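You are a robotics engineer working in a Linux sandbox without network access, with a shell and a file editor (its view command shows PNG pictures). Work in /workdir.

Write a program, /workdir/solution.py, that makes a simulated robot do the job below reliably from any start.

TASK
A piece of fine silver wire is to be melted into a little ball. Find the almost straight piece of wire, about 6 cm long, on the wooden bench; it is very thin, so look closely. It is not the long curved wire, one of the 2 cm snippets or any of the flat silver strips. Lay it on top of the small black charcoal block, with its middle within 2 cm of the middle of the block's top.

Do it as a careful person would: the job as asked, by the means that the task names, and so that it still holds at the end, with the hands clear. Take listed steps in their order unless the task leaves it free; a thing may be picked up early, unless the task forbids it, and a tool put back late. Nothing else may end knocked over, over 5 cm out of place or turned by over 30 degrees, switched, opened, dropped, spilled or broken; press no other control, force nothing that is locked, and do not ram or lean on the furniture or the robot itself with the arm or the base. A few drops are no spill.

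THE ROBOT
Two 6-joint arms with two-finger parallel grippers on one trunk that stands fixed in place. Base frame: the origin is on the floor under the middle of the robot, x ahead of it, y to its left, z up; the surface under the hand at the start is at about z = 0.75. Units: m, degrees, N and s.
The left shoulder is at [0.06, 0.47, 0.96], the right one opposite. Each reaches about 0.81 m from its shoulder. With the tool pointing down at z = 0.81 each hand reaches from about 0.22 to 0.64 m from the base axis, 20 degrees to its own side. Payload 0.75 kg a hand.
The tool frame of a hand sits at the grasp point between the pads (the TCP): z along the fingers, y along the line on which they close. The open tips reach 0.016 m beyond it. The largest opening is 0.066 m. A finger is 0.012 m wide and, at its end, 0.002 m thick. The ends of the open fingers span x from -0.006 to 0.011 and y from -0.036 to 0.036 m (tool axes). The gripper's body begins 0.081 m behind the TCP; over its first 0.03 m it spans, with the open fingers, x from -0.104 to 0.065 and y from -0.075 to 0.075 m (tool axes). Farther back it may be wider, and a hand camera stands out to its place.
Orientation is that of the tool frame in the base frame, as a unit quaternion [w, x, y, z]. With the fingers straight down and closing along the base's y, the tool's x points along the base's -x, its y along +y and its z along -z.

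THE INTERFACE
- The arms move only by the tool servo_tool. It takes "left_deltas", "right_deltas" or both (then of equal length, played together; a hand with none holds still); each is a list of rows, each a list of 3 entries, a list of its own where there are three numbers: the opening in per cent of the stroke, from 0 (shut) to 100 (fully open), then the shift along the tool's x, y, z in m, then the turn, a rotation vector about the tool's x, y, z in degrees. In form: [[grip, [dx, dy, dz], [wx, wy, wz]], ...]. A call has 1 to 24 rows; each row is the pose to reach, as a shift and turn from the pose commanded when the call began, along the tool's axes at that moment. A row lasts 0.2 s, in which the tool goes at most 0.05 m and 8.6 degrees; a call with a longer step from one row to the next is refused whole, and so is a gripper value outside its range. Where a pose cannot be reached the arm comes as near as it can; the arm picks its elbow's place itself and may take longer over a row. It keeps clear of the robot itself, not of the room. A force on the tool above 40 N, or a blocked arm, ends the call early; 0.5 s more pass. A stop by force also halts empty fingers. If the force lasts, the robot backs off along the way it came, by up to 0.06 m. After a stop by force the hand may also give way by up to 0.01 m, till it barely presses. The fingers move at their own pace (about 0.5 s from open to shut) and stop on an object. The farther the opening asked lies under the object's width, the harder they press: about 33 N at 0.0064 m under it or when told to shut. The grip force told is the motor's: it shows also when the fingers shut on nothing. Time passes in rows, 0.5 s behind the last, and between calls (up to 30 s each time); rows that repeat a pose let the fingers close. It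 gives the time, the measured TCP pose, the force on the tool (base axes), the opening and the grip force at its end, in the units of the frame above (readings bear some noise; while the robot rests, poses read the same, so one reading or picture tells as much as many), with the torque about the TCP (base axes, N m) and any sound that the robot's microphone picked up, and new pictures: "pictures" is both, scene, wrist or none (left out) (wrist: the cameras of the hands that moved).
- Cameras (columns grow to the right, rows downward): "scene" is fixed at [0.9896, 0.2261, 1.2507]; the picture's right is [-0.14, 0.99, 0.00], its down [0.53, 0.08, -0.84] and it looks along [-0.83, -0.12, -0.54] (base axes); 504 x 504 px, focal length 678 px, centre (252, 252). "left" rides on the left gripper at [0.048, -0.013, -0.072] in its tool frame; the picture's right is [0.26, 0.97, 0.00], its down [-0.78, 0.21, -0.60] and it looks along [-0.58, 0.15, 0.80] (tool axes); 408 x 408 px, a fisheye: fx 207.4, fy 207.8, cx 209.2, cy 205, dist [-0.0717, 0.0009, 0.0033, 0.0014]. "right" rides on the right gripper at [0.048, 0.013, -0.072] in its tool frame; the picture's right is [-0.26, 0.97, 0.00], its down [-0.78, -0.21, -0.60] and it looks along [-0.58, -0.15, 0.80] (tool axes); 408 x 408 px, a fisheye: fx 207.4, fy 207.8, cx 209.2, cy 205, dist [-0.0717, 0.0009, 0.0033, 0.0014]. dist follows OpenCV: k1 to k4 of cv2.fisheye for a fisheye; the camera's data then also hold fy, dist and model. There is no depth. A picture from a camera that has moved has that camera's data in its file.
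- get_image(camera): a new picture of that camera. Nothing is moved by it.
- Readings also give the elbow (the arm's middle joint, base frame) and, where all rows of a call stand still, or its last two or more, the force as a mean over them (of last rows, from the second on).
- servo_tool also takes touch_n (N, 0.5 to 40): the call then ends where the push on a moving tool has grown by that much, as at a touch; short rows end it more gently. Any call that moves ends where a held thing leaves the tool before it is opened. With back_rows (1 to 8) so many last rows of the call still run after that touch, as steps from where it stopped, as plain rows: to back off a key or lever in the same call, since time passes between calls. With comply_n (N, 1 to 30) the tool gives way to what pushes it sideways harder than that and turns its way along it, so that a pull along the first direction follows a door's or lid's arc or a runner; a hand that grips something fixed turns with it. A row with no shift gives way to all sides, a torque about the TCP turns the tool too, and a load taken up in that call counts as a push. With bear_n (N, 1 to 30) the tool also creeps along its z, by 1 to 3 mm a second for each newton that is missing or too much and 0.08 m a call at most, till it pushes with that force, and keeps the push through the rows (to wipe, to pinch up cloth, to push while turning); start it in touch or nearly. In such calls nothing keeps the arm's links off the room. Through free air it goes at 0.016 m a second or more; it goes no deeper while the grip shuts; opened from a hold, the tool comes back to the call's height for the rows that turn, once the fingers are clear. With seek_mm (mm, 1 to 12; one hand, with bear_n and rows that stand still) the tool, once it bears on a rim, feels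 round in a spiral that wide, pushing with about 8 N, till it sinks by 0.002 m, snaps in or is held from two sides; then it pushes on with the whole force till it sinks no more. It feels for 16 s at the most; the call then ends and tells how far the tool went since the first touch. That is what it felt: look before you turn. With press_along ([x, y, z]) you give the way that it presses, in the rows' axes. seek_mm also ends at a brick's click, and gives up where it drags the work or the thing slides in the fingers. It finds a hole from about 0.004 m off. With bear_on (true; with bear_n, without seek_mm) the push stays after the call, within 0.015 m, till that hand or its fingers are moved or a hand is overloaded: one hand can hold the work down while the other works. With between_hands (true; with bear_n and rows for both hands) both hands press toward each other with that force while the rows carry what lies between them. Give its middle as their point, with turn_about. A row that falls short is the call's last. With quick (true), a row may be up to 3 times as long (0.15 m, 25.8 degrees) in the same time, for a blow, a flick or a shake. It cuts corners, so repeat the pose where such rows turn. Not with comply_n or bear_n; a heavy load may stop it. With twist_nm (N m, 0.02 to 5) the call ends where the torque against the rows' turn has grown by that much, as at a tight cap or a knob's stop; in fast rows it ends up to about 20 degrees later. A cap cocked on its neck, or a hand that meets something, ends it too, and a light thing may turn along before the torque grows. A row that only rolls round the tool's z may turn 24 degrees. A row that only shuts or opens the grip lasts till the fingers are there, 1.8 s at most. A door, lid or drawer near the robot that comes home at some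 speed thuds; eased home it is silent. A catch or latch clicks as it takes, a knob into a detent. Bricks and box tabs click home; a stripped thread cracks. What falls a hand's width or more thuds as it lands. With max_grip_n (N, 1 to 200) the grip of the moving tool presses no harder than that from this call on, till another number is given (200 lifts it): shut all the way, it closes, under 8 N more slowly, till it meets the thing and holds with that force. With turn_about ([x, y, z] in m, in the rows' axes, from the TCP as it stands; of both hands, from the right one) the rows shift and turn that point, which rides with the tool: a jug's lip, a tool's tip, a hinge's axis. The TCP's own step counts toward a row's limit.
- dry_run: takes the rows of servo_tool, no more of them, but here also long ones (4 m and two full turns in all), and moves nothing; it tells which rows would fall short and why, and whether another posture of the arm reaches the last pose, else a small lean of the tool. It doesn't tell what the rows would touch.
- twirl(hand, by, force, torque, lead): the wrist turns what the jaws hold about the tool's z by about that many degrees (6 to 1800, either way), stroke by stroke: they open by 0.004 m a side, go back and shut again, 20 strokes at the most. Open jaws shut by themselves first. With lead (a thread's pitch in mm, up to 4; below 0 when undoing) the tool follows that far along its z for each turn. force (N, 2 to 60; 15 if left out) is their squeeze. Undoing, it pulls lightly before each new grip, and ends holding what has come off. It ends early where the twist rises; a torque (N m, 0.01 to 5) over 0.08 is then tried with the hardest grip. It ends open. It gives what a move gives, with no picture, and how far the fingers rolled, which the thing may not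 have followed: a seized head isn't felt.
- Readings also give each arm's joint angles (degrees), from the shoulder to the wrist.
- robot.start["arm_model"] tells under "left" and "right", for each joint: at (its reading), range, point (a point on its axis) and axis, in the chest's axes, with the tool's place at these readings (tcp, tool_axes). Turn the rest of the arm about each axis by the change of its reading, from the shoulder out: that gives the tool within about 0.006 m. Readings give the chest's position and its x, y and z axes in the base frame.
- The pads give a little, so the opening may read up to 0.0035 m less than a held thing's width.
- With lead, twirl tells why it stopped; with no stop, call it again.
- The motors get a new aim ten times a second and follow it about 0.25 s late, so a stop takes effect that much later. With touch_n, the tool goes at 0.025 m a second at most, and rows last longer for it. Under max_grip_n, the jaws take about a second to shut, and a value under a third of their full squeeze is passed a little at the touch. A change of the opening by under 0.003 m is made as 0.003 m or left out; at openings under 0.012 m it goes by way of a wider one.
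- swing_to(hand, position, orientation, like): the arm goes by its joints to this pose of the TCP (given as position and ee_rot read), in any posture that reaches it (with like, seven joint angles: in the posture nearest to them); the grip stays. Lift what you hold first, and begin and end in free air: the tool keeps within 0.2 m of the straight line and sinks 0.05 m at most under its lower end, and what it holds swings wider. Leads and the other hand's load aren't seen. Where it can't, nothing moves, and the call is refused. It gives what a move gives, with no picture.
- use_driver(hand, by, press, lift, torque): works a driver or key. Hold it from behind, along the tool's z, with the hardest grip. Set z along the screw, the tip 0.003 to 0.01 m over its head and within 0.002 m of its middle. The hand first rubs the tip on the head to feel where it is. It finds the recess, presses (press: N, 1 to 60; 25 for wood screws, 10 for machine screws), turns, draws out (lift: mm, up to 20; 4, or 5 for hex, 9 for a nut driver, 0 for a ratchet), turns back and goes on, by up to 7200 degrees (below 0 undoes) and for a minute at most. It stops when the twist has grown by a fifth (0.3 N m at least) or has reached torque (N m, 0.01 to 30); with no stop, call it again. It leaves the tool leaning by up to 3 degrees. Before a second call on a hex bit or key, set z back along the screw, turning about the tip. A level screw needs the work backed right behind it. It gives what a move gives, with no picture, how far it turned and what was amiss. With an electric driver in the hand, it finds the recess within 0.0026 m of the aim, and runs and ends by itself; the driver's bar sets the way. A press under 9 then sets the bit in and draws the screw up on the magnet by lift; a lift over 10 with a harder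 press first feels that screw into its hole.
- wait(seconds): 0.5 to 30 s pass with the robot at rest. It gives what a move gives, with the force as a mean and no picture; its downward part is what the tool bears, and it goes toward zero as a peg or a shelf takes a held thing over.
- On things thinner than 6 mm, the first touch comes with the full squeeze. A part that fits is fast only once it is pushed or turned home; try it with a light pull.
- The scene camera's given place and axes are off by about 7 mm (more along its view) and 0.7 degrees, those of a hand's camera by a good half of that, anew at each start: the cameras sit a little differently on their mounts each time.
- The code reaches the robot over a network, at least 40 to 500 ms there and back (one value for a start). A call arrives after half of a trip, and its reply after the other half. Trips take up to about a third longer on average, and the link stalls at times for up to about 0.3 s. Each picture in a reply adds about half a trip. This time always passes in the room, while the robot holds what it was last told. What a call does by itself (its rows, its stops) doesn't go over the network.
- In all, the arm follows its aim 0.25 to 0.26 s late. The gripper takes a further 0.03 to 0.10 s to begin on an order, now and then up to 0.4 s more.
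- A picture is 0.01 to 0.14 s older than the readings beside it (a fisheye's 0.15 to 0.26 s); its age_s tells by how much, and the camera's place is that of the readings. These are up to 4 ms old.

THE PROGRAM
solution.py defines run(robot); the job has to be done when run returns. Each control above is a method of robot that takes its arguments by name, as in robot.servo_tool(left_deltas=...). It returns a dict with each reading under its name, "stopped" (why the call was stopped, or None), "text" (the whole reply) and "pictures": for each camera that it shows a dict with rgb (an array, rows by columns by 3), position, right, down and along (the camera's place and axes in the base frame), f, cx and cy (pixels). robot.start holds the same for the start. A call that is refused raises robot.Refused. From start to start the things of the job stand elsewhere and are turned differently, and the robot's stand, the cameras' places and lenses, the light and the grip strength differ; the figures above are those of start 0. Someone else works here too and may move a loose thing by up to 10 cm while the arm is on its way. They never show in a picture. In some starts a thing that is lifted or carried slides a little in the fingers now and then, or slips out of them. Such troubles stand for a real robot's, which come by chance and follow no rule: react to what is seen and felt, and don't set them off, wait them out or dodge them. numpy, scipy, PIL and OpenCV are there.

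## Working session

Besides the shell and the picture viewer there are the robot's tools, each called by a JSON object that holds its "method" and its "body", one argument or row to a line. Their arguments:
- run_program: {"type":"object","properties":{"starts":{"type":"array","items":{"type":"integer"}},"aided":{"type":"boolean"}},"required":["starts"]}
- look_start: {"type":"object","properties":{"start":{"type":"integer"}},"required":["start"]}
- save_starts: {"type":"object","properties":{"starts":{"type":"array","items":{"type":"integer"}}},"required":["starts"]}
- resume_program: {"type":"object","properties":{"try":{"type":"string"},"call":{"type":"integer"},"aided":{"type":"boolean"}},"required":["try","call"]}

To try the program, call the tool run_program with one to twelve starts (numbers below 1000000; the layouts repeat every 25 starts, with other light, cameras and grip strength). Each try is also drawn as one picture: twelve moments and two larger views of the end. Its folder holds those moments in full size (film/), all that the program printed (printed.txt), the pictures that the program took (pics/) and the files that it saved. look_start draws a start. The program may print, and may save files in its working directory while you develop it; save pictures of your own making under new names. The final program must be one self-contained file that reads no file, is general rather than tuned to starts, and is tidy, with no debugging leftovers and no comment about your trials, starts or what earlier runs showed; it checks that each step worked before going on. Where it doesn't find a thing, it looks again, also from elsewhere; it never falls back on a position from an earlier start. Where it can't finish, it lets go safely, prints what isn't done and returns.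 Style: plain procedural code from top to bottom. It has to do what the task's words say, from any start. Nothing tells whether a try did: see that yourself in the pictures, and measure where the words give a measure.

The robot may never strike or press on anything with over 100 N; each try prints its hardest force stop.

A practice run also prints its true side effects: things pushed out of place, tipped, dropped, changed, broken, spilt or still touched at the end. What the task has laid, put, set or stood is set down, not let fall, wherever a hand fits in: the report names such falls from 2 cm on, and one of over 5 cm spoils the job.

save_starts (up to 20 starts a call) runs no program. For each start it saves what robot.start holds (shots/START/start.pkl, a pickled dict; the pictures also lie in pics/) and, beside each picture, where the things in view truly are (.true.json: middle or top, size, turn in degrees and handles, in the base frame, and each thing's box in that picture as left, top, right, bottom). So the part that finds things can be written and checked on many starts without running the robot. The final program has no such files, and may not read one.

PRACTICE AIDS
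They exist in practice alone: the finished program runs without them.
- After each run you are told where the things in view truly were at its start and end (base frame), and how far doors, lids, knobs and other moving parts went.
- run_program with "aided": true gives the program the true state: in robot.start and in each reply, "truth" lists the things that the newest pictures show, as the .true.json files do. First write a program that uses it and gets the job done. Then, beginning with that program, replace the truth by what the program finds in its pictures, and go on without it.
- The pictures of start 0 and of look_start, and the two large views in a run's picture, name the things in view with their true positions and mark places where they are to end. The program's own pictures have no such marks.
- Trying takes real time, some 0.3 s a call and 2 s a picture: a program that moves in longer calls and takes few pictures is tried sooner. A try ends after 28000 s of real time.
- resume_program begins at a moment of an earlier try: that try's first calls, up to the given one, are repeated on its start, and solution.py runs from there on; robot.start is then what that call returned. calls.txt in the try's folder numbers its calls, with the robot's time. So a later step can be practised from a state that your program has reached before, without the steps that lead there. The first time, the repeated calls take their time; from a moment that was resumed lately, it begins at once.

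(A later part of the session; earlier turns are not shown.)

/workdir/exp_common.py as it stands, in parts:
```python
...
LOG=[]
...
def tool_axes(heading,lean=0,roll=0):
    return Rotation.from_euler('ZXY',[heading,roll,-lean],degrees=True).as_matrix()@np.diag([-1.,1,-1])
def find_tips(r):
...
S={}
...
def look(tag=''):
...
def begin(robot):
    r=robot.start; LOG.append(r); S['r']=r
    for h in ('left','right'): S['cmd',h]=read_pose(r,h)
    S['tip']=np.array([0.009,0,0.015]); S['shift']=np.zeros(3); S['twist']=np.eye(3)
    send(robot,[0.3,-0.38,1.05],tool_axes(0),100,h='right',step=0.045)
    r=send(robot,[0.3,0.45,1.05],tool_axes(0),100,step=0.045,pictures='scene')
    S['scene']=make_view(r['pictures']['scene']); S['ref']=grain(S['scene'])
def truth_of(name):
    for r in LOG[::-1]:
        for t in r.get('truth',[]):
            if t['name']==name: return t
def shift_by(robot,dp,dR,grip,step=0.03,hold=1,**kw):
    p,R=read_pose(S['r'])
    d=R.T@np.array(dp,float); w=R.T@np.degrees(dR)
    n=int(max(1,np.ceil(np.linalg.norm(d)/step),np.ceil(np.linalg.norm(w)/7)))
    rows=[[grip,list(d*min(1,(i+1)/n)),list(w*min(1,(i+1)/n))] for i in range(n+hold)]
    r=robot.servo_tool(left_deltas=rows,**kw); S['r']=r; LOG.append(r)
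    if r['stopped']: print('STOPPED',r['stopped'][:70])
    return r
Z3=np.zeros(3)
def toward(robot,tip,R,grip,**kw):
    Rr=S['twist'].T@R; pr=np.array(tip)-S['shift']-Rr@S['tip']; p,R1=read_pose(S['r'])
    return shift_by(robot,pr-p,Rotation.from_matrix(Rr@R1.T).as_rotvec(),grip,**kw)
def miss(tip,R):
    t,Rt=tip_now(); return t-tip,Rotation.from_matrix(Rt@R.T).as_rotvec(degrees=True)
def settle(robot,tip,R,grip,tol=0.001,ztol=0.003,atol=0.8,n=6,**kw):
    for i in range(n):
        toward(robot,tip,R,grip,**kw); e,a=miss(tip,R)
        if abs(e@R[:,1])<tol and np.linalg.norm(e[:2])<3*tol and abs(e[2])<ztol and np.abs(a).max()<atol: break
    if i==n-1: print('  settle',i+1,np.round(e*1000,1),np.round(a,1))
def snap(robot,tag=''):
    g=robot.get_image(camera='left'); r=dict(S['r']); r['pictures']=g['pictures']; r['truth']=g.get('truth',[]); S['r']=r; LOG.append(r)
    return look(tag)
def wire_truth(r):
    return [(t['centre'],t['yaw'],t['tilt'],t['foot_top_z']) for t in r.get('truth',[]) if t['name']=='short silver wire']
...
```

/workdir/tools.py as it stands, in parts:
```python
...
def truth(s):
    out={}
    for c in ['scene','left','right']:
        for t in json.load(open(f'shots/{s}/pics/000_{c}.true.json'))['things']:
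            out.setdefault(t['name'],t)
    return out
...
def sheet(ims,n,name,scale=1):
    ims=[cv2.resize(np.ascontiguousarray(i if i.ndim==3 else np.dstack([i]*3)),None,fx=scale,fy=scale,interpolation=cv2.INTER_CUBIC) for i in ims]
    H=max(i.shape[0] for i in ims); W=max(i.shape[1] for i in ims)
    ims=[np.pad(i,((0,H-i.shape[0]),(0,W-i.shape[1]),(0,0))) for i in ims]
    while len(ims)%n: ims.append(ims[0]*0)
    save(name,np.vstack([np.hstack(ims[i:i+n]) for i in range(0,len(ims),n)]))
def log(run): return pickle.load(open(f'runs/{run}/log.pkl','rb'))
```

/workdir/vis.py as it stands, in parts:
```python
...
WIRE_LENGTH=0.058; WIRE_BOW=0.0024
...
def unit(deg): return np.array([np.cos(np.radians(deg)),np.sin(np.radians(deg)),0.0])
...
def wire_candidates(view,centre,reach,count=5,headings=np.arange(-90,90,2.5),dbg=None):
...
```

View /workdir/tmp/a.png

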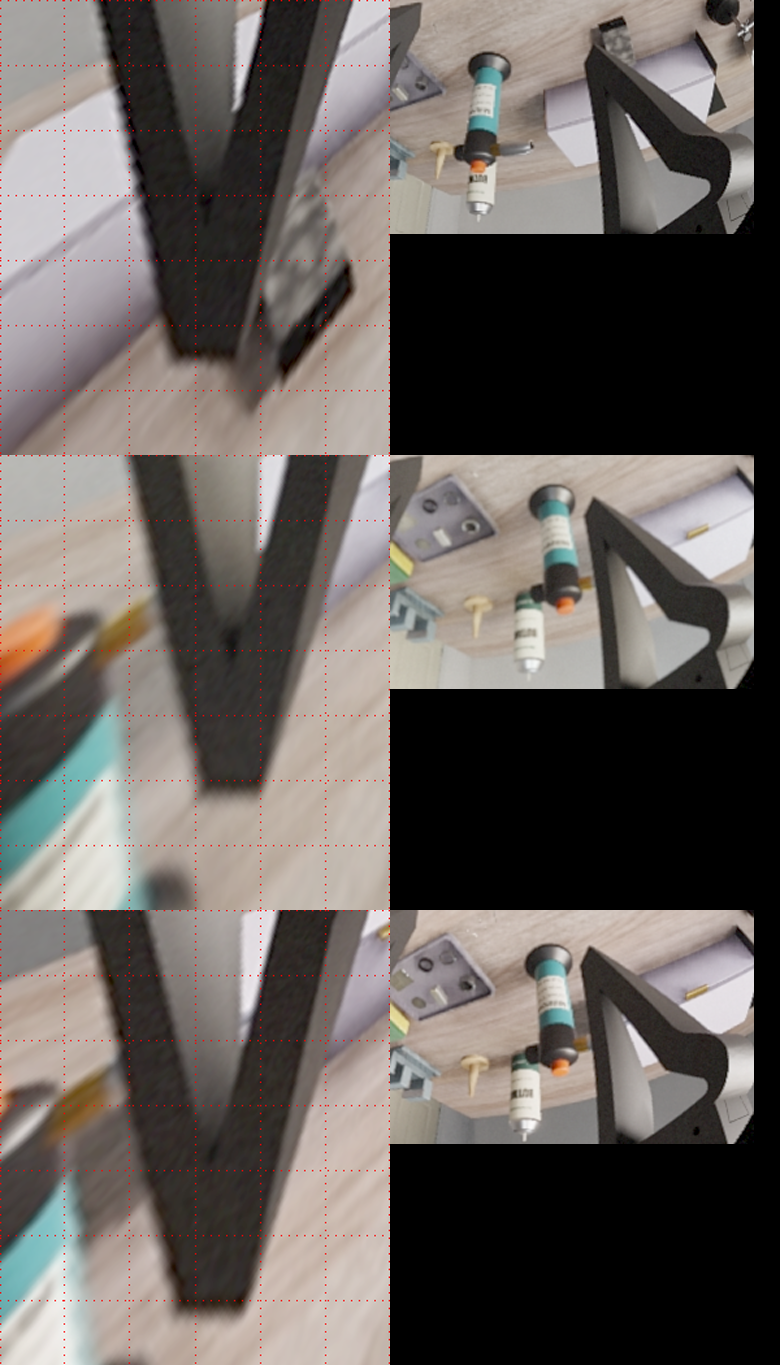

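```bash
cd /workdir; cat > tmp/f2.py <<'E'
import sys,glob,os; sys.path.insert(0,'.')
from tools import *
for d in sorted(glob.glob('runs/0*')):
    if not os.path.exists(d+'/log.pkl'): continue
    L=log(d[5:]); prev=None
    for i,r in enumerate(L):
        w=[t for t in r.get('truth',[]) if t['name']=='short silver wire']
        if not w: continue
        w=w[0]
        if prev is not None:
            dd=np.array(w['centre'])-prev[1]['centre']
            if np.linalg.norm(dd[:2])>0.03 or dd[2]<-0.1:
                print(d[5:],i,'from',prev[1]['centre'],prev[1]['yaw'],prev[1]['tilt'],'to',w['centre'],w['yaw'],w['tilt'],'dt %.1f'%(r.get('clock',0)-L[prev[0]].get('clock',0)),'dir %.0f'%np.degrees(np.arctan2(dd[1],dd[0])),'gap',L[prev[0]].get('left_finger_gap'),r.get('left_finger_gap'),r.get('left_finger_force'),r.get('sound'))
        prev=(i,w)
print([k for k in r.keys()])
E
python tmp/f2.py; cat runs/016_start32/calls.txt | head -30 | cut -c1-200
```

```text
015_start3 131 from [0.344, -0.001, 0.75] -87.0 0 to [0.215, 0.137, 0.074] -31.0 132 dt 0.9 dir 133 gap 0.008 0.0 0.1 None
015_start7 24 from [0.336, 0.201, 0.75] -90.0 0 to [-0.918, -0.019, 0.019] -124.0 120 dt 1.2 dir -170 gap 0.0064 0.0 4.0 None
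016_start28 81 from [0.347, -0.001, 0.75] -91.0 0 to [0.367, 0.007, 0.044] -100.0 9 dt 1.0 dir 22 gap 0.0076 0.0 0.9 None
016_start32 171 from [0.316, 0.207, 0.75] -49.0 180 to [0.372, 0.205, 0.044] -42.0 78 dt 1.3 dir -2 gap 0.0097 0.0 15.5 None
016_start32 172 from [0.372, 0.205, 0.044] -42.0 78 to [0.387, 0.151, 0.0] 163.0 0 dt 1.2 dir -74 gap 0.0 0.0 15.4 None
017_start28 13 from [0.345, -0.005, 0.75] -90.0 0 to [0.328, 0.235, 0.053] 154.0 88 dt 6.1 dir 94 gap 0.0661 0.0 11.0 None
017_start7 33 from [0.329, 0.22, 0.75] -91.0 0 to [-0.25, 1.18, 0.055] -180.0 90 dt 1.5 dir 121 gap 0.0336 0.0092 0.1 None
018_start7 124 from [0.334, 0.203, 0.75] -101.0 0 to [0.361, 0.242, 0.751] 97.0 111 dt 2.0 dir 55 gap 0.0658 0.0545 1.7 None
['stopped', 'text', 'clock', 'left_position', 'left_ee_rot', 'left_contact_force', 'left_mean force', 'left_torque', 'left_finger_gap', 'left_finger_force', 'left_joint angles', 'left_elbow', 'right_position', 'right_ee_rot', 'right_contact_force', 'right_mean force', 'right_torque', 'right_finger_gap', 'right_finger_force', 'right_joint angles', 'right_elbow', "left joints allow a turn about the tool's z of", 'chest position', 'chest axes', 'truth', 'pictures']
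1 2.7 s servo_tool
2 4.1 s servo_tool
3 8.7 s servo_tool
4 12.1 s servo_tool
5 13.3 s servo_tool
6 14.5 s servo_tool
7 14.7 s get_image
8 17.2 s servo_tool
9 18.4 s servo_tool
10 18.6 s get_image
11 20.6 s servo_tool
12 22.6 s servo_tool
13 24.5 s servo_tool
14 26.5 s servo_tool
15 28.5 s servo_tool
16 34.3 s servo_tool
17 35.5 s servo_tool
18 36.6 s servo_tool
19 38.6 s servo_tool
20 40.8 s servo_tool
21 42.4 s servo_tool
22 44.3 s servo_tool
23 45.5 s servo_tool
24 47.9 s servo_tool
25 49.2 s servo_tool
26 50.7 s servo_tool
27 52.1 s servo_tool
28 53.3 s servo_tool
29 53.6 s get_image
30 56.2 s servo_tool
```

```bash
cd /workdir; cat > tmp/f3.py <<'E'
import sys,glob,os; sys.path.insert(0,'.')
from tools import *
for d in sorted(glob.glob('runs/0*')):
    if not os.path.exists(d+'/log.pkl'): continue
    L=log(d[5:]); prev=None
    for i,r in enumerate(L):
        w=[t for t in r.get('truth',[]) if t['name']=='short silver wire']
        if not w: continue
        w=w[0]
        if 8<w['tilt']<172 and w['centre'][2]>0.7:
            print(d[5:],i,w['centre'],w['yaw'],w['tilt'],w['foot_top_z'],w.get('box'),list(r.get('pictures',{})),r['left_finger_gap'],r['left_finger_force'],r['left_position'])
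E
python tmp/f3.py | awk 'NR<70'
```

```text
007_start3 37 [0.341, -0.007, 0.751] -89.0 20 [0.743, 0.759] None ['left'] 0.0 31.1 [0.3408, -0.0098, 0.7663]
010_start7 132 [0.314, 0.2, 0.752] -54.0 109 [0.732, 0.773] None ['left'] 0.0 26.3 [0.3124, 0.1914, 0.7634]
010_start7 133 [0.313, 0.2, 0.752] -52.0 116 [0.733, 0.771] None [] 0.0 25.4 [0.3094, 0.1946, 0.7644]
013_start7 137 [0.326, 0.203, 0.752] -75.0 71 [0.732, 0.773] None ['left'] 0.0 0.0 [0.3254, 0.1905, 0.7658]
013_start7 138 [0.325, 0.204, 0.752] -78.0 64 [0.733, 0.771] None [] 0.0 0.1 [0.3223, 0.1932, 0.7687]
013_start7 154 [0.324, 0.203, 0.753] -86.0 26 [0.743, 0.763] None ['left'] 0.0007 1.9 [0.3204, 0.191, 0.7648]
013_start7 155 [0.322, 0.206, 0.753] -86.0 25 [0.743, 0.764] None [] 0.0007 1.5 [0.3183, 0.1944, 0.765]
013_start7 156 [0.32, 0.209, 0.761] -86.0 25 [0.75, 0.771] None [] 0.0007 0.8 [0.317, 0.1966, 0.7725]
013_start7 157 [0.319, 0.21, 0.772] -86.0 25 [0.761, 0.783] None [] 0.0007 1.2 [0.3164, 0.1975, 0.784]
013_start7 158 [0.319, 0.21, 0.784] -86.0 25 [0.773, 0.794] None [] 0.0007 1.6 [0.316, 0.1979, 0.7953]
013_start7 159 [0.317, 0.212, 0.803] -87.0 25 [0.793, 0.814] None ['left'] 0.0007 1.6 [0.3147, 0.1994, 0.8156]
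013_start7 160 [0.333, 0.196, 0.772] -86.0 26 [0.762, 0.781] None [] 0.0007 1.7 [0.3288, 0.1848, 0.7845]
013_start7 161 [0.329, 0.2, 0.758] -86.0 26 [0.748, 0.768] None [] 0.0007 1.2 [0.3259, 0.1878, 0.7708]
013_start7 162 [0.328, 0.201, 0.756] -86.0 26 [0.746, 0.766] None [] 0.0007 0.9 [0.3246, 0.1887, 0.7678]
015_start3 15 [0.344, -0.006, 0.751] -89.0 26 [0.742, 0.761] None [] 0.0 11.4 [0.3428, -0.0075, 0.7666]
015_start3 59 [0.342, -0.006, 0.751] -39.0 161 [0.744, 0.759] None [] 0.0006 2.0 [0.346, -0.0074, 0.7662]
015_start3 72 [0.34, -0.005, 0.751] -39.0 170 [0.746, 0.755] None [] 0.0 9.0 [0.3446, -0.0062, 0.7664]
015_start3 101 [0.342, -0.003, 0.752] -61.0 99 [0.731, 0.774] None [] 0.0 0.0 [0.344, -0.006, 0.7665]
016_start28 20 [0.346, -0.006, 0.756] -89.0 20 [0.748, 0.764] None [] 0.0 26.3 [0.3467, -0.0103, 0.766]
016_start28 21 [0.345, -0.005, 0.756] -89.0 20 [0.748, 0.764] None [] 0.0 26.6 [0.346, -0.0087, 0.7662]
016_start28 22 [0.344, -0.001, 0.757] -89.0 19 [0.749, 0.765] None [] 0.0 26.8 [0.344, -0.0055, 0.7673]
016_start28 23 [0.342, 0.001, 0.781] -90.0 19 [0.773, 0.789] None [] 0.0 26.4 [0.3432, -0.0027, 0.791]
016_start28 24 [0.351, -0.012, 0.781] -89.0 20 [0.774, 0.788] None [] 0.0 26.3 [0.351, -0.016, 0.7908]
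016_start28 25 [0.347, -0.007, 0.765] -89.0 20 [0.758, 0.773] None [] 0.0 25.9 [0.3477, -0.0108, 0.7754]
016_start28 26 [0.345, -0.003, 0.757] -89.0 19 [0.75, 0.765] None [] 0.0 26.3 [0.3458, -0.0074, 0.7676]
016_start28 27 [0.345, -0.003, 0.756] -89.0 19 [0.748, 0.764] None [] 0.0 26.5 [0.3455, -0.0071, 0.7662]
016_start32 16 [0.337, 0.2, 0.751] -88.0 20 [0.744, 0.759] None [] 0.0006 1.5 [0.3321, 0.192, 0.7648]
016_start32 17 [0.336, 0.2, 0.754] -88.0 20 [0.746, 0.761] None [] 0.0004 1.6 [0.3297, 0.1946, 0.7649]
016_start32 18 [0.334, 0.202, 0.758] -88.0 20 [0.75, 0.766] None [] 0.0006 1.2 [0.328, 0.1962, 0.7695]
016_start32 19 [0.332, 0.205, 0.787] -88.0 19 [0.779, 0.795] None [] 0.0006 1.4 [0.3261, 0.1993, 0.798]
016_start32 36 [0.327, 0.204, 0.752] -65.0 110 [0.732, 0.773] None [] 0.0 20.1 [0.3252, 0.1929, 0.7655]
016_start32 37 [0.326, 0.205, 0.752] -62.0 117 [0.733, 0.771] None [] 0.0 20.0 [0.3219, 0.1965, 0.7656]
016_start32 73 [0.322, 0.205, 0.751] -51.0 161 [0.744, 0.758] None [] 0.0008 0.0 [0.3213, 0.1975, 0.7651]
016_start32 94 [0.321, 0.205, 0.752] -64.0 112 [0.732, 0.773] None [] 0.0008 0.0 [0.3211, 0.1943, 0.7653]
016_start32 95 [0.321, 0.205, 0.752] -63.0 116 [0.733, 0.771] None [] 0.0008 0.1 [0.318, 0.1974, 0.7659]
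016_start32 136 [0.317, 0.206, 0.751] -49.0 160 [0.744, 0.759] None [] 0.0006 2.9 [0.3165, 0.1967, 0.7648]
016_start32 154 [0.318, 0.207, 0.752] -64.0 110 [0.732, 0.773] None [] 0.0 21.7 [0.3169, 0.1942, 0.7658]
018_start28 24 [0.346, -0.008, 0.753] -94.0 11 [0.748, 0.759] None [] 0.0571 2.9 [0.3498, -0.0063, 0.766]
018_start28 25 [0.346, -0.008, 0.753] -95.0 11 [0.748, 0.759] None [] 0.0571 2.2 [0.3499, -0.0064, 0.766]
018_start7 124 [0.361, 0.242, 0.751] 97.0 111 [0.731, 0.771] None [] 0.0545 1.7 [0.3347, 0.1949, 0.7649]
018_start7 125 [0.361, 0.242, 0.751] 97.0 111 [0.731, 0.771] None [] 0.0545 1.7 [0.3347, 0.1949, 0.7649]
018_start7 126 [0.361, 0.242, 0.751] 97.0 111 [0.731, 0.771] None [] 0.0541 0.1 [0.3279, 0.2028, 0.7925]
018_start7 127 [0.361, 0.242, 0.751] 97.0 111 [0.731, 0.771] None ['left'] 0.066 0.1 [0.3285, 0.2028, 0.7935]
```

```bash
cd /workdir; cat > tmp/f4.py <<'E'
import sys; sys.path.insert(0,'.')
from tools import *
ims=[]
for run,idx in (('007_start3',37),('010_start7',132),('013_start7',137),('013_start7',154),('013_start7',159)):
    L=log(run); r=L[idx]
    im=r['pictures']['left']['rgb'][170:270,195:295]
    ims.append((255*(im/255.)**0.5).astype('u1'))
L=log('013_start7')
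for r in L:
    if 'left' in r.get('pictures',{}) and r['left_finger_gap']<0.0001 and r['left_finger_force']>20 and r['left_position'][2]>0.8:
        ims.append((255*(r['pictures']['left']['rgb'][170:270,195:295]/255.)**0.5).astype('u1')); break
sheet(ims,3,'tmp/a.png',4.5)
E
python tmp/f4.py
```

```text
(no output)
```

View /workdir/tmp/a.png

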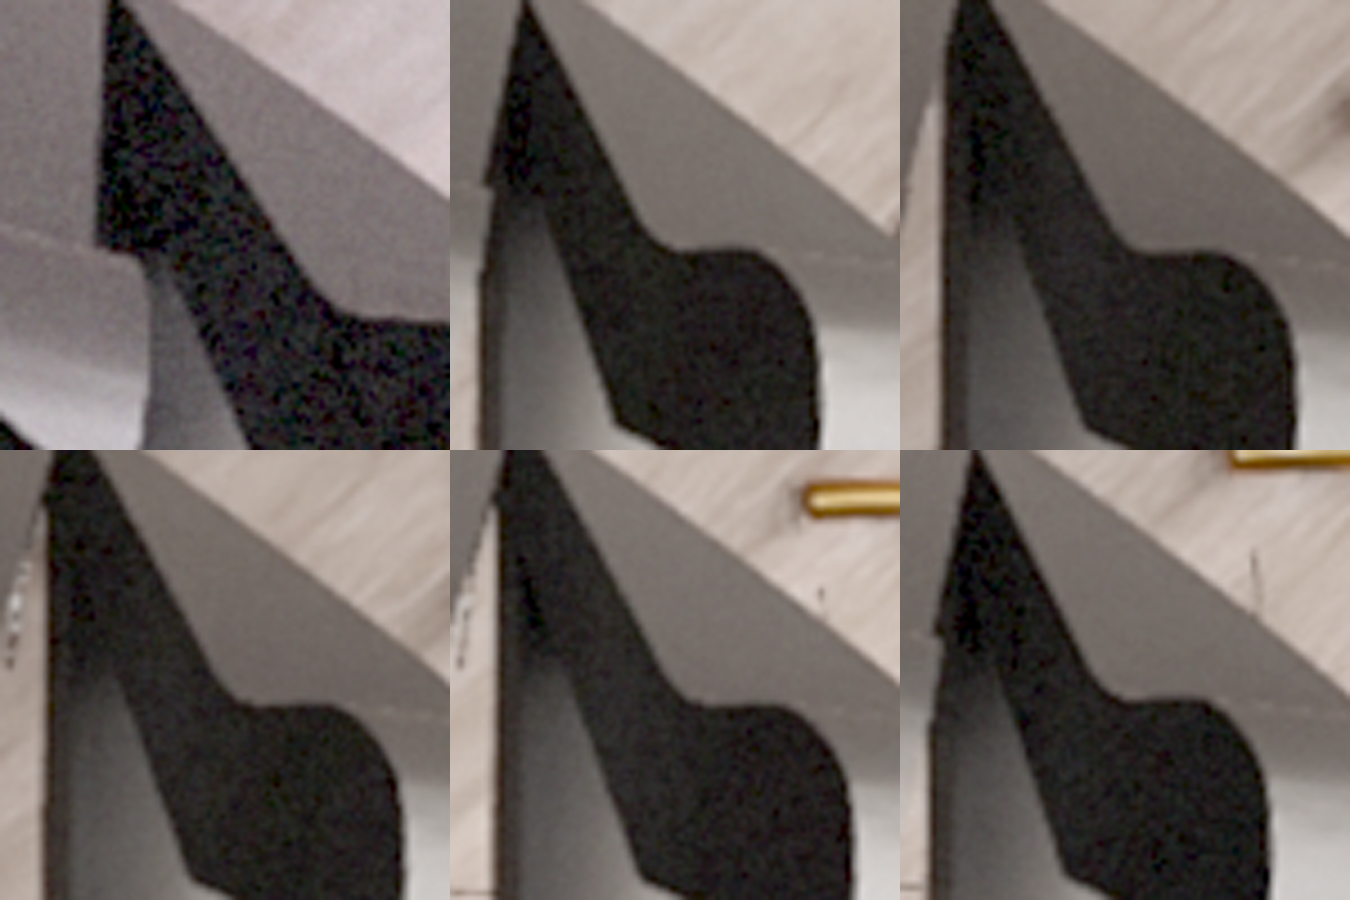

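```bash
cd /workdir; sed -i 's/\[170:270,195:295\]/[125:225,155:255]/g' tmp/f4.py; python tmp/f4.py
```

```text
(no output)
```

View /workdir/tmp/a.png

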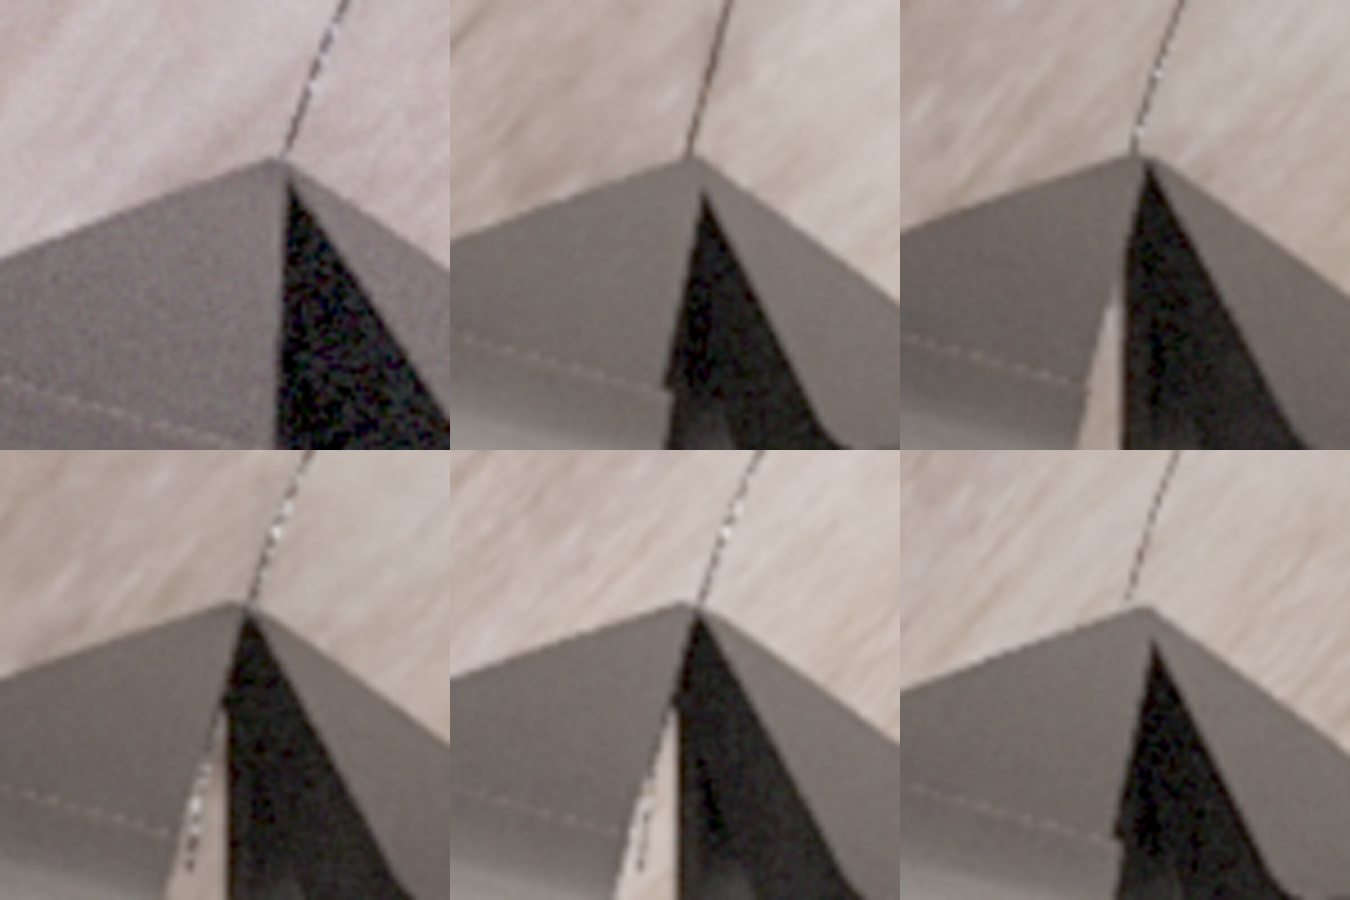

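```bash
cd /workdir; python - <<'E'
from tools import *
for s in range(15):
    t=truth(s)
    w=t.get('short silver wire'); b=t.get('charcoal block'); to=t.get('butane blowtorch')
    f=lambda t:(t['centre'][:2],round(float(np.hypot(t['centre'][0]-.06,t['centre'][1]-.47)),3),t['yaw']) if t else None
    print(s,f(w),f(b),to and to['centre'][:2], [t[k]['centre'][:2] for k in t if 'long' in k])
E
cat exp12.py
```

```text
0 ([0.541, 0.146], 0.58, -90.0) ([0.501, 0.057], 0.604, 32.0) [0.585, -0.059] []
1 None ([0.568, 0.169], 0.59, 11.0) [0.585, -0.059] [[0.38, 0.231]]
2 ([0.354, 0.12], 0.457, -90.0) ([0.488, 0.017], 0.623, -32.0) None [[0.38, 0.231]]
3 ([0.345, -0.005], 0.554, -90.0) ([0.613, 0.098], 0.666, 179.0) None [[0.38, 0.231]]
4 None ([0.593, 0.199], 0.598, -160.0) None [[0.38, 0.281]]
5 None ([0.529, 0.084], 0.607, -25.0) None [[0.38, 0.281]]
6 ([0.437, 0.131], 0.507, -90.0) ([0.522, 0.137], 0.57, 95.0) None [[0.394, 0.0], [0.38, 0.231], [0.415, 0.029]]
7 ([0.337, 0.201], 0.386, -90.0) ([0.495, 0.158], 0.535, 25.0) None [[0.38, 0.331]]
8 ([0.518, 0.155], 0.556, -90.0) ([0.606, 0.094], 0.663, -169.0) [0.585, -0.059] [[0.38, 0.231]]
9 ([0.52, 0.035], 0.633, -90.0) ([0.595, 0.082], 0.661, -176.0) [0.585, -0.009] []
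10 ([0.404, 0.121], 0.49, -90.0) ([0.537, 0.136], 0.582, -84.0) [0.585, -0.009] [[0.38, 0.281]]
11 ([0.446, 0.06], 0.563, -90.0) ([0.578, 0.056], 0.663, 2.0) None [[0.38, 0.231]]
12 ([0.406, 0.024], 0.564, -89.0) ([0.457, 0.107], 0.538, -120.0) None [[0.418, 0.114]]
13 ([0.422, 0.091], 0.524, -90.0) ([0.629, 0.174], 0.641, -11.0) None [[0.43, 0.281]]
14 None ([0.557, 0.162], 0.585, -11.0) [0.585, -0.059] [[0.38, 0.231]]
def st(r):
    w=wire_truth(r)
    return '%.1f/%.1f z%.1f Fz%.0f'%(r['left_finger_gap']*1000,r['left_finger_force'],r['left_position'][2]*1000-750,r['left_contact_force'][2])+(' w%d t%d'%(round(w[0][0][2]*1000-750),w[0][2]) if w else ' none')
def touch(robot,grip,press):
    for k in range(4):
        z=S['r']['left_position'][2]; r=shift_by(robot,Z3,Z3,grip,hold=5,bear_n=press)
        if z-r['left_position'][2]<0.00025 and r['left_contact_force'][2]>5: break
    return r
def trial(robot):
    begin(robot)
    r=toward(robot,[0.42,0.05,0.93],tool_axes(-45,10),100,hold=3,pictures='wrist'); t=find_tips(r); S['tip']=t[0]; look('survey')
    S['tip']=S['tip']-[0.0055,0,0]
    off=None
    key=tuple(truth_of('charcoal block')['centre'][:2])
    for c_ in CASES.get(key,CASES[0]):
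        force,press,level,roll,shut=[c_.get(k,d) for k,d in (('force',3),('press',1),('level',0),('roll',0),('shut',84))]
        t=truth_of('short silver wire'); c=np.array(t['centre'],float); hd=(t['yaw']+(23.5 if t['tilt']<90 else -23.5)+150)%180-150
        at=c+(0 if off is None else off)
        toward(robot,[at[0],at[1],0.82],tool_axes(hd+90),100)
        settle(robot,[at[0],at[1],0.785],tool_axes(hd+90),100,tol=0.004,ztol=0.005,atol=3); v=snap(robot,'hover')
        w=wire_candidates(v,at,0.055,1,hd+np.arange(-8,9,1.))[0]
        if w['score']<0.3 or np.linalg.norm(w['at']-at)>0.035: print('no wire',w); return
        at=w['at']; hd=w['heading']; R=tool_axes(hd+90,0,roll); off=at-c
        g=at+unit(hd+90)*w['side']*WIRE_BOW
        settle(robot,[g[0],g[1],0.765],R,100,step=0.01,atol=0.5); snap(robot,'low')
        settle(robot,[g[0],g[1],0.755],R,100,step=0.005,atol=0.4)
        def where():
            snap(robot,'down'); e,a=miss(np.array([g[0],g[1],0.75]),tool_axes(hd+90)); return 'off %.1f %.1f h %.1f roll %.2f'%(1000*e@unit(hd),1000*e@unit(hd+90),1000*e[2],a@unit(hd+90))
        r=touch(robot,100,1); out=[st(r),where()]
        if level:
            r=shift_by(robot,Z3,Z3,100,hold=10,bear_n=level); out+=[st(r),where()]
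            r=shift_by(robot,Z3,Z3,100,hold=10,bear_n=press); out+=[st(r),where()]
        r=shift_by(robot,Z3,Z3,shut,hold=0,max_grip_n=force); out.append('\n     SHUT '+st(r))
        r=shift_by(robot,Z3,Z3,shut,hold=2); out.append(st(r))
        r=shift_by(robot,[0,0,0.045],Z3,shut,step=0.05,hold=1); out.append('UP '+st(r))
        held=(wire_truth(r) and wire_truth(r)[0][0][2]>0.755)
        print(list(c_.values()),' | '.join(out),'HELD' if held else '')
        if held:
            settle(robot,[g[0],g[1],0.755],R,shut,step=0.005,tol=0.002)
            r=shift_by(robot,Z3,Z3,shut,hold=5,bear_n=1)
            r=shift_by(robot,Z3,Z3,100,hold=1)
            r=shift_by(robot,[0,0,0.05],Z3,100,step=0.01,hold=2)
        r=shift_by(robot,Z3,Z3,100,hold=1,pictures='wrist')
        if not wire_truth(r): 
            r=robot.get_image(camera='scene'); LOG.append(r); print('scene',wire_truth(r))
        if not wire_truth(r) or wire_truth(r)[0][0][2]<0.7: return
```

```bash
cd /workdir; cat > exp13.py <<'E'
RES=[]
def st(r):
    w=wire_truth(r)
    return '%.1f/%.1f z%.1f F%.0f'%(r['left_finger_gap']*1000,r['left_finger_force'],r['left_position'][2]*1000-750,r['left_contact_force'][2])+(' w%d t%d'%(round(w[0][0][2]*1000-750),w[0][2]) if w else ' none')
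def touch(robot,grip,press):
    for k in range(4):
        z=S['r']['left_position'][2]; r=shift_by(robot,Z3,Z3,grip,hold=5,bear_n=press)
        if z-r['left_position'][2]<0.00025 and r['left_contact_force'][2]>5: break
    return r
def note(*a):
    open('res.txt','a').write(' '.join(str(x) for x in a)+'\n')
def print(*a,**k): note('#',*a)
def trial(robot):
    begin(robot)
    rng=np.random.default_rng(int(S['scene']['rgb'].sum())+SEED)
    r=toward(robot,[0.42,0.05,0.93],tool_axes(-45,10),100,hold=3,pictures='wrist'); t=find_tips(r); S['tip']=t[0]-[0.005,0,0]; look('survey')
    off=None
    for n in range(TRIES):
        t=truth_of('short silver wire'); c=np.array(t['centre'],float); flipped=t['tilt']>90
        hd=(t['yaw']+(-23.5 if flipped else 23.5)+150)%180-150
        case=choose(rng,n,flipped)
        at=c+(0 if off is None else off)
        toward(robot,[at[0],at[1],0.81],tool_axes(hd),60,max_grip_n=200)
        settle(robot,[at[0],at[1],0.785],tool_axes(hd),60,tol=0.004,ztol=0.005,atol=3); v=snap(robot,'hover')
        w=wire_candidates(v,at,0.06,1,hd+np.arange(-8,9,1.))[0]
        if w['score']<0.3 or np.linalg.norm(w['at']-at)>0.035: note('no wire',w); return
        at=w['at']; hd=w['heading']; off=at-c
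        u=case['along']/1000
        g=at+unit(hd)*u+unit(hd+90)*(w['side']*WIRE_BOW*(2*u/WIRE_LENGTH)**2+case.get('across',0)/1000*w['side'])
        R=tool_axes(hd+w['side']*np.degrees(8*WIRE_BOW/WIRE_LENGTH**2*u)+case.get('skew',0),case.get('lean',0),case.get('roll',0))
        pre=case.get('pre',12)
        settle(robot,[g[0],g[1],0.765],R,pre,step=0.01); snap(robot,'low')
        settle(robot,[g[0],g[1],0.755],R,pre,step=0.005)
        r=touch(robot,pre,case['press']); out=[st(r)]
        e,a=miss(np.array([g[0],g[1],0.75]),R); out.append('off %.1f %.1f rot %.1f %.1f'%(1000*e@unit(hd),1000*e@unit(hd+90)*w['side'],a@unit(hd),a@unit(hd+90)))
        r=shift_by(robot,Z3,Z3,0,hold=0,max_grip_n=case['force']); out.append('SHUT '+st(r))
        r=shift_by(robot,Z3,Z3,0,hold=2); out.append(st(r))
        r=shift_by(robot,[0,0,0.010],Z3,0,step=0.005,hold=0); out.append(st(r))
        r=shift_by(robot,[0,0,0.035],Z3,0,step=0.007,hold=0); out.append('UP '+st(r))
        wt=wire_truth(r); held=wt and wt[0][0][2]>0.756
        note('FLIP' if flipped else 'flat',w['side'],case,' | '.join(out),'HELD' if held else 'LOST' if wt and wt[0][0][2]<0.7 else '')
        if held:
            settle(robot,[g[0],g[1],0.756],R,0,step=0.005,tol=0.002)
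            touch(robot,0,1)
            r=shift_by(robot,Z3,Z3,9,hold=1)
            r=shift_by(robot,[0,0,0.05],Z3,9,step=0.01,hold=1)
        r=shift_by(robot,Z3,Z3,60,hold=0)
        if not wire_truth(r):
            r=robot.get_image(camera='left'); LOG.append(r)
        if not wire_truth(r) or wire_truth(r)[0][0][2]<0.7: note('gone',wire_truth(r)); return
E
cat > cases.py <<'E'
SEED=1; TRIES=10
def choose(rng,n,flipped):
    along=0 if n==0 else int(rng.choice([0,7,-7,14,-14,21,-21,21,-21] if flipped else [0,0,7,-7,14,-14,21,-21]))
    return dict(along=along,press=int(rng.choice([1,4])),force=int(rng.choice([2,6])))
E
cat vis.py exp_common.py cases.py exp13.py > solution.py
```

```text
(no output)
```

{"method": "run_program", "body": {
  "starts": [2,27,7,57,82,10,35,13,38,3,53,8],
  "aided": true
}}

```text
start 2: the program ran to its end; ended at 62 s after 38 calls; force stops 0; side effects: wire short on the floor; wire short was dropped, not set down; picture: runs/019_start2/film.png
truly, at the start (base frame, m): short silver wire middle [0.354, 0.12, 0.75], turned -90.0 degrees; charcoal block middle [0.488, 0.017, 0.76], turned -32.0 degrees; third hand jaw middle [0.58, 0.339, 0.826], turned to -0.0 degrees (shut 0.0, open 10.0); third hand arm middle [0.59, 0.301, 0.818], turned to 0.0 degrees (shut -25.0, open 50.0); third hand swivel middle [0.61, 0.271, 0.818], turned to 0.0 degrees (shut -80.0, open 80.0); brass tweezers arm middle [0.439, 0.227, 0.755], turned to -0.0 degrees (shut 0.0, open 4.0); brass tweezers middle [0.44, 0.221, 0.755], turned 46.0 degrees; soldering block middle [0.409, 0.456, 0.786], turned -69.0 degrees; short silver offcut middle [0.394, 0.228, 0.75], turned -90.0 degrees; long silver offcut middle [0.38,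 0.231, 0.75], turned -90.0 degrees; soldering board middle [0.451, 0.465, 0.771], turned -90.0 degrees; third hand stand middle [0.611, 0.272, 0.781], turned -90.0 degrees; silver star plate middle [0.487, 0.176, 0.75], turned -90.0 degrees; torch igniter button middle [0.585, -0.075, 0.897], slid to -0.0 (shut 0.0, open 0.005); soldering pick middle [0.434, 0.177, 0.754], turned 43.0 degrees; wire rack middle [0.443, 0.476, 0.757], turned -90.0 degrees
truly, at the end (base frame, m): short silver wire middle [1.313, 0.706, 0.0], turned -170.0 degrees; charcoal block middle [0.488, 0.017, 0.76], turned -32.0 degrees; fourth silver bezel strip bend middle [0.358, 0.141, 0.752], turned to 0.0 degrees (shut 0.0, open 80.0); third silver bezel strip bend middle [0.352, 0.154, 0.751], turned to 0.0 degrees (shut 0.0, open 80.0); second silver bezel strip bend middle [0.345, 0.17, 0.75], turned to 0.0 degrees (shut 0.0, open 80.0); first silver bezel strip bend middle [0.336, 0.186, 0.75], turned to 0.0 degrees (shut 0.0, open 80.0); soldering pick middle [0.434, 0.177, 0.754], turned 43.0 degrees; silver bezel strip middle [0.328, 0.204, 0.751], turned -90.0 degrees; thin silver offcut middle [0.447, 0.086, 0.75], turned -90.0 degrees; long silver offcut middle [0.38, 0.231, 0.75], turned -90.0 degrees; short silver offcut middle [0.394, 0.228, 0.75], turned -90.0 degrees; brass tweezers middle [0.44, 0.221, 0.755], turned 46.0 degrees; silver star plate middle [0.464, 0.143, 0.75], turned -90.0 degrees; silver star plate middle [0.47, 0.115, 0.75], turned -90.0 degrees; brass tweezers arm middle [0.439, 0.227, 0.755], turned to -0.0 degrees (shut 0.0, open 4.0); silver star plate middle [0.487, 0.176, 0.75], turned -90.0 degrees
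truly, parts that move: third hand jaw turns from 0 (shut) to 10 (open) degrees: -0 at the start, -0 to -0 on the way, -0 at the end; third hand arm turns from -25 (shut) to 50 (open) degrees: 0 at the start, 0 to 0 on the way, 0 at the end; third hand swivel turns from -80 (shut) to 80 (open) degrees: 0 at the start, 0 to 0 on the way, 0 at the end; brass tweezers arm turns from 0 (shut) to 4 (open) degrees: -0 at the start, -0 to -0 on the way, -0 at the end; torch igniter button slides from 0 (shut) to 5 (open) mm: -0 at the start, -0 to -0 on the way, -0 at the end; torch gas knob turns from 0 (shut) to 120 (open) degrees: 0 at the start, 0 to 0 on the way, 0 at the end; fourth silver bezel strip bend turns from 0 (shut) to 80 (open) degrees: 0 at the start, 0 to 0 on the way, 0 at the end; third silver bezel strip bend turns from 0 (shut) to 80 (open) degrees: 0 at the start, 0 to 0 on the way, 0 at the end

start 27: the program ran to its end; ended at 132 s after 94 calls; force stops 0; side effects: wire short on the floor; wire short was dropped, not set down; picture: runs/019_start27/film.png
truly, at the start (base frame, m): short silver wire middle [0.354, 0.12, 0.75], turned -90.0 degrees; charcoal block middle [0.488, 0.017, 0.76], turned -32.0 degrees; brass tweezers arm middle [0.439, 0.227, 0.755], turned to -0.0 degrees (shut 0.0, open 4.0); brass tweezers middle [0.44, 0.221, 0.755], turned 46.0 degrees; short silver offcut middle [0.394, 0.228, 0.75], turned -90.0 degrees; soldering pick middle [0.434, 0.177, 0.754], turned 43.0 degrees; third hand arm middle [0.59, 0.301, 0.818], turned to 0.0 degrees (shut -25.0, open 50.0); long silver offcut middle [0.38, 0.231, 0.75], turned -90.0 degrees; silver star plate middle [0.486, 0.176, 0.75], turned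 -90.0 degrees; third hand jaw middle [0.58, 0.339, 0.826], turned to -0.0 degrees (shut 0.0, open 10.0); third hand swivel middle [0.61, 0.271, 0.818], turned to 0.0 degrees (shut -80.0, open 80.0); silver star plate middle [0.464, 0.144, 0.75], turned -90.0 degrees; first silver bezel strip bend middle [0.336, 0.186, 0.75], turned to 0.0 degrees (shut 0.0, open 80.0); second silver bezel strip bend middle [0.345, 0.17, 0.75], turned to 0.0 degrees (shut 0.0, open 80.0); third silver bezel strip bend middle [0.352, 0.154, 0.751], turned to 0.0 degrees (shut 0.0, open 80.0); silver bezel strip middle [0.328, 0.204, 0.751], turned -90.0 degrees
truly, at the end (base frame, m): short silver wire middle [0.308, 0.039, 0.0], turned -73.0 degrees; charcoal block middle [0.488, 0.017, 0.76], turned -32.0 degrees; third silver bezel strip bend middle [0.352, 0.154, 0.751], turned to 0.0 degrees (shut 0.0, open 80.0); fourth silver bezel strip bend middle [0.358, 0.141, 0.752], turned to 0.0 degrees (shut 0.0, open 80.0); second silver bezel strip bend middle [0.345, 0.17, 0.75], turned to 0.0 degrees (shut 0.0, open 80.0); first silver bezel strip bend middle [0.336, 0.186, 0.75], turned to 0.0 degrees (shut 0.0, open 80.0); silver bezel strip middle [0.328, 0.204, 0.751], turned -90.0 degrees; soldering pick middle [0.434, 0.177, 0.754], turned 43.0 degrees; long silver offcut middle [0.38, 0.231, 0.75], turned -90.0 degrees; short silver offcut middle [0.394, 0.228, 0.75], turned -90.0 degrees; brass tweezers middle [0.44, 0.221, 0.755], turned 46.0 degrees; brass tweezers arm middle [0.439, 0.227, 0.755], turned to -0.0 degrees (shut 0.0, open 4.0); silver star plate middle [0.47, 0.115, 0.75], turned -90.0 degrees; steel bench block middle [0.35, -0.3, 0.76], turned -86.0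 degrees; third hand arm middle [0.59, 0.301, 0.818], turned to 0.0 degrees (shut -25.0, open 50.0); third hand stand middle [0.61, 0.272, 0.781], turned -90.0 degrees
truly, parts that move: brass tweezers arm turns from 0 (shut) to 4 (open) degrees: -0 at the start, -0 to -0 on the way, -0 at the end; third hand arm turns from -25 (shut) to 50 (open) degrees: 0 at the start, 0 to 0 on the way, 0 at the end; third hand jaw turns from 0 (shut) to 10 (open) degrees: -0 at the start, -0 to -0 on the way, -0 at the end; third hand swivel turns from -80 (shut) to 80 (open) degrees: 0 at the start, 0 to 0 on the way, 0 at the end; first silver bezel strip bend turns from 0 (shut) to 80 (open) degrees: 0 at the start, 0 to 0 on the way, 0 at the end; second silver bezel strip bend turns from 0 (shut) to 80 (open) degrees: 0 at the start, 0 to 0 on the way, 0 at the end; third silver bezel strip bend turns from 0 (shut) to 80 (open) degrees: 0 at the start, 0 to 0 on the way, 0 at the end; torch igniter button slides from 0 (shut) to 5 (open) mm: -0 at the start, -0 to -0 on the way, -0 at the end

start 7: the program ran to its end; ended at 153 s after 116 calls; force stops 0; side effects: none; picture: runs/019_start7/film.png
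truly, at the start (base frame, m): short silver wire middle [0.337, 0.201, 0.75], turned -90.0 degrees; charcoal block middle [0.495, 0.158, 0.76], turned 25.0 degrees; soldering block middle [0.409, 0.556, 0.786], turned -69.0 degrees; third hand jaw middle [0.58, 0.439, 0.826], turned to -0.0 degrees (shut 0.0, open 10.0); long silver offcut middle [0.38, 0.331, 0.75], turned -90.0 degrees; short silver offcut middle [0.394, 0.328, 0.75], turned -90.0 degrees; brass tweezers arm middle [0.439, 0.327, 0.755], turned to -0.0 degrees (shut 0.0, open 4.0); brass tweezers middle [0.44, 0.321, 0.755], turned 46.0 degrees; soldering board middle [0.451, 0.565, 0.771], turned -90.0 degrees; third hand arm middle [0.59, 0.401, 0.818], turned to 0.0 degrees (shut -25.0, open 50.0); silver bezel strip middle [0.328, 0.304, 0.751], turned -90.0 degrees; wire rack middle [0.443, 0.576, 0.757], turned -90.0 degrees; first silver bezel strip bend middle [0.336, 0.286, 0.75], turned to 0.0 degrees (shut 0.0, open 80.0); soldering pick middle [0.434, 0.277, 0.754], turned 43.0 degrees; third hand swivel middle [0.61, 0.371, 0.818], turned to 0.0 degrees (shut -80.0, open 80.0); second silver bezel strip bend middle [0.345, 0.27, 0.75], turned to 0.0 degrees (shut 0.0, open 80.0)
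truly, at the end (base frame, m): charcoal block middle [0.495, 0.158, 0.76], turned 25.0 degrees; fourth silver bezel strip bend middle [0.358, 0.241, 0.752], turned to 0.0 degrees (shut 0.0, open 80.0); third silver bezel strip bend middle [0.352, 0.254, 0.751], turned to 0.0 degrees (shut 0.0, open 80.0); second silver bezel strip bend middle [0.345, 0.27, 0.75], turned to 0.0 degrees (shut 0.0, open 80.0); first silver bezel strip bend middle [0.336, 0.286, 0.75], turned to 0.0 degrees (shut 0.0, open 80.0); silver bezel strip middle [0.328, 0.304, 0.751], turned -90.0 degrees; soldering pick middle [0.434, 0.277, 0.754], turned 43.0 degrees; thin silver offcut middle [0.447, 0.186, 0.75], turned -90.0 degrees; silver star plate middle [0.47, 0.215, 0.75], turned -90.0 degrees; silver star plate middle [0.464, 0.243, 0.75], turned -90.0 degrees; long silver offcut middle [0.38, 0.331, 0.75], turned -90.0 degrees; short silver offcut middle [0.394, 0.328, 0.75], turned -90.0 degrees; brass tweezers middle [0.44, 0.321, 0.755], turned 46.0 degrees; brass tweezers arm middle [0.439, 0.327, 0.755], turned to -0.0 degrees (shut 0.0, open 4.0); silver star plate middle [0.487, 0.276, 0.75], turned -90.0 degrees; butane blowtorch middle [0.585, 0.041, 0.821], turned -90.0 degrees
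truly, parts that move: third hand jaw turns from 0 (shut) to 10 (open) degrees: -0 at the start, -0 to -0 on the way, -0 at the end; brass tweezers arm turns from 0 (shut) to 4 (open) degrees: -0 at the start, -0 to -0 on the way, -0 at the end; third hand arm turns from -25 (shut) to 50 (open) degrees: 0 at the start, 0 to 0 on the way, 0 at the end; first silver bezel strip bend turns from 0 (shut) to 80 (open) degrees: 0 at the start, 0 to 0 on the way, 0 at the end; third hand swivel turns from -80 (shut) to 80 (open) degrees: 0 at the start, 0 to 0 on the way, 0 at the end; second silver bezel strip bend turns from 0 (shut) to 80 (open) degrees: 0 at the start, 0 to 0 on the way, 0 at the end; torch igniter button slides from 0 (shut) to 5 (open) mm: -0 at the start, -0 to -0 on the way, -0 at the end; torch gas knob turns from 0 (shut) to 120 (open) degrees: 0 at the start, 0 to 0 on the way, 0 at the end

start 57: the program ran to its end; ended at 266 s after 164 calls; force stops 0; side effects: none; picture: runs/019_start57/film.png
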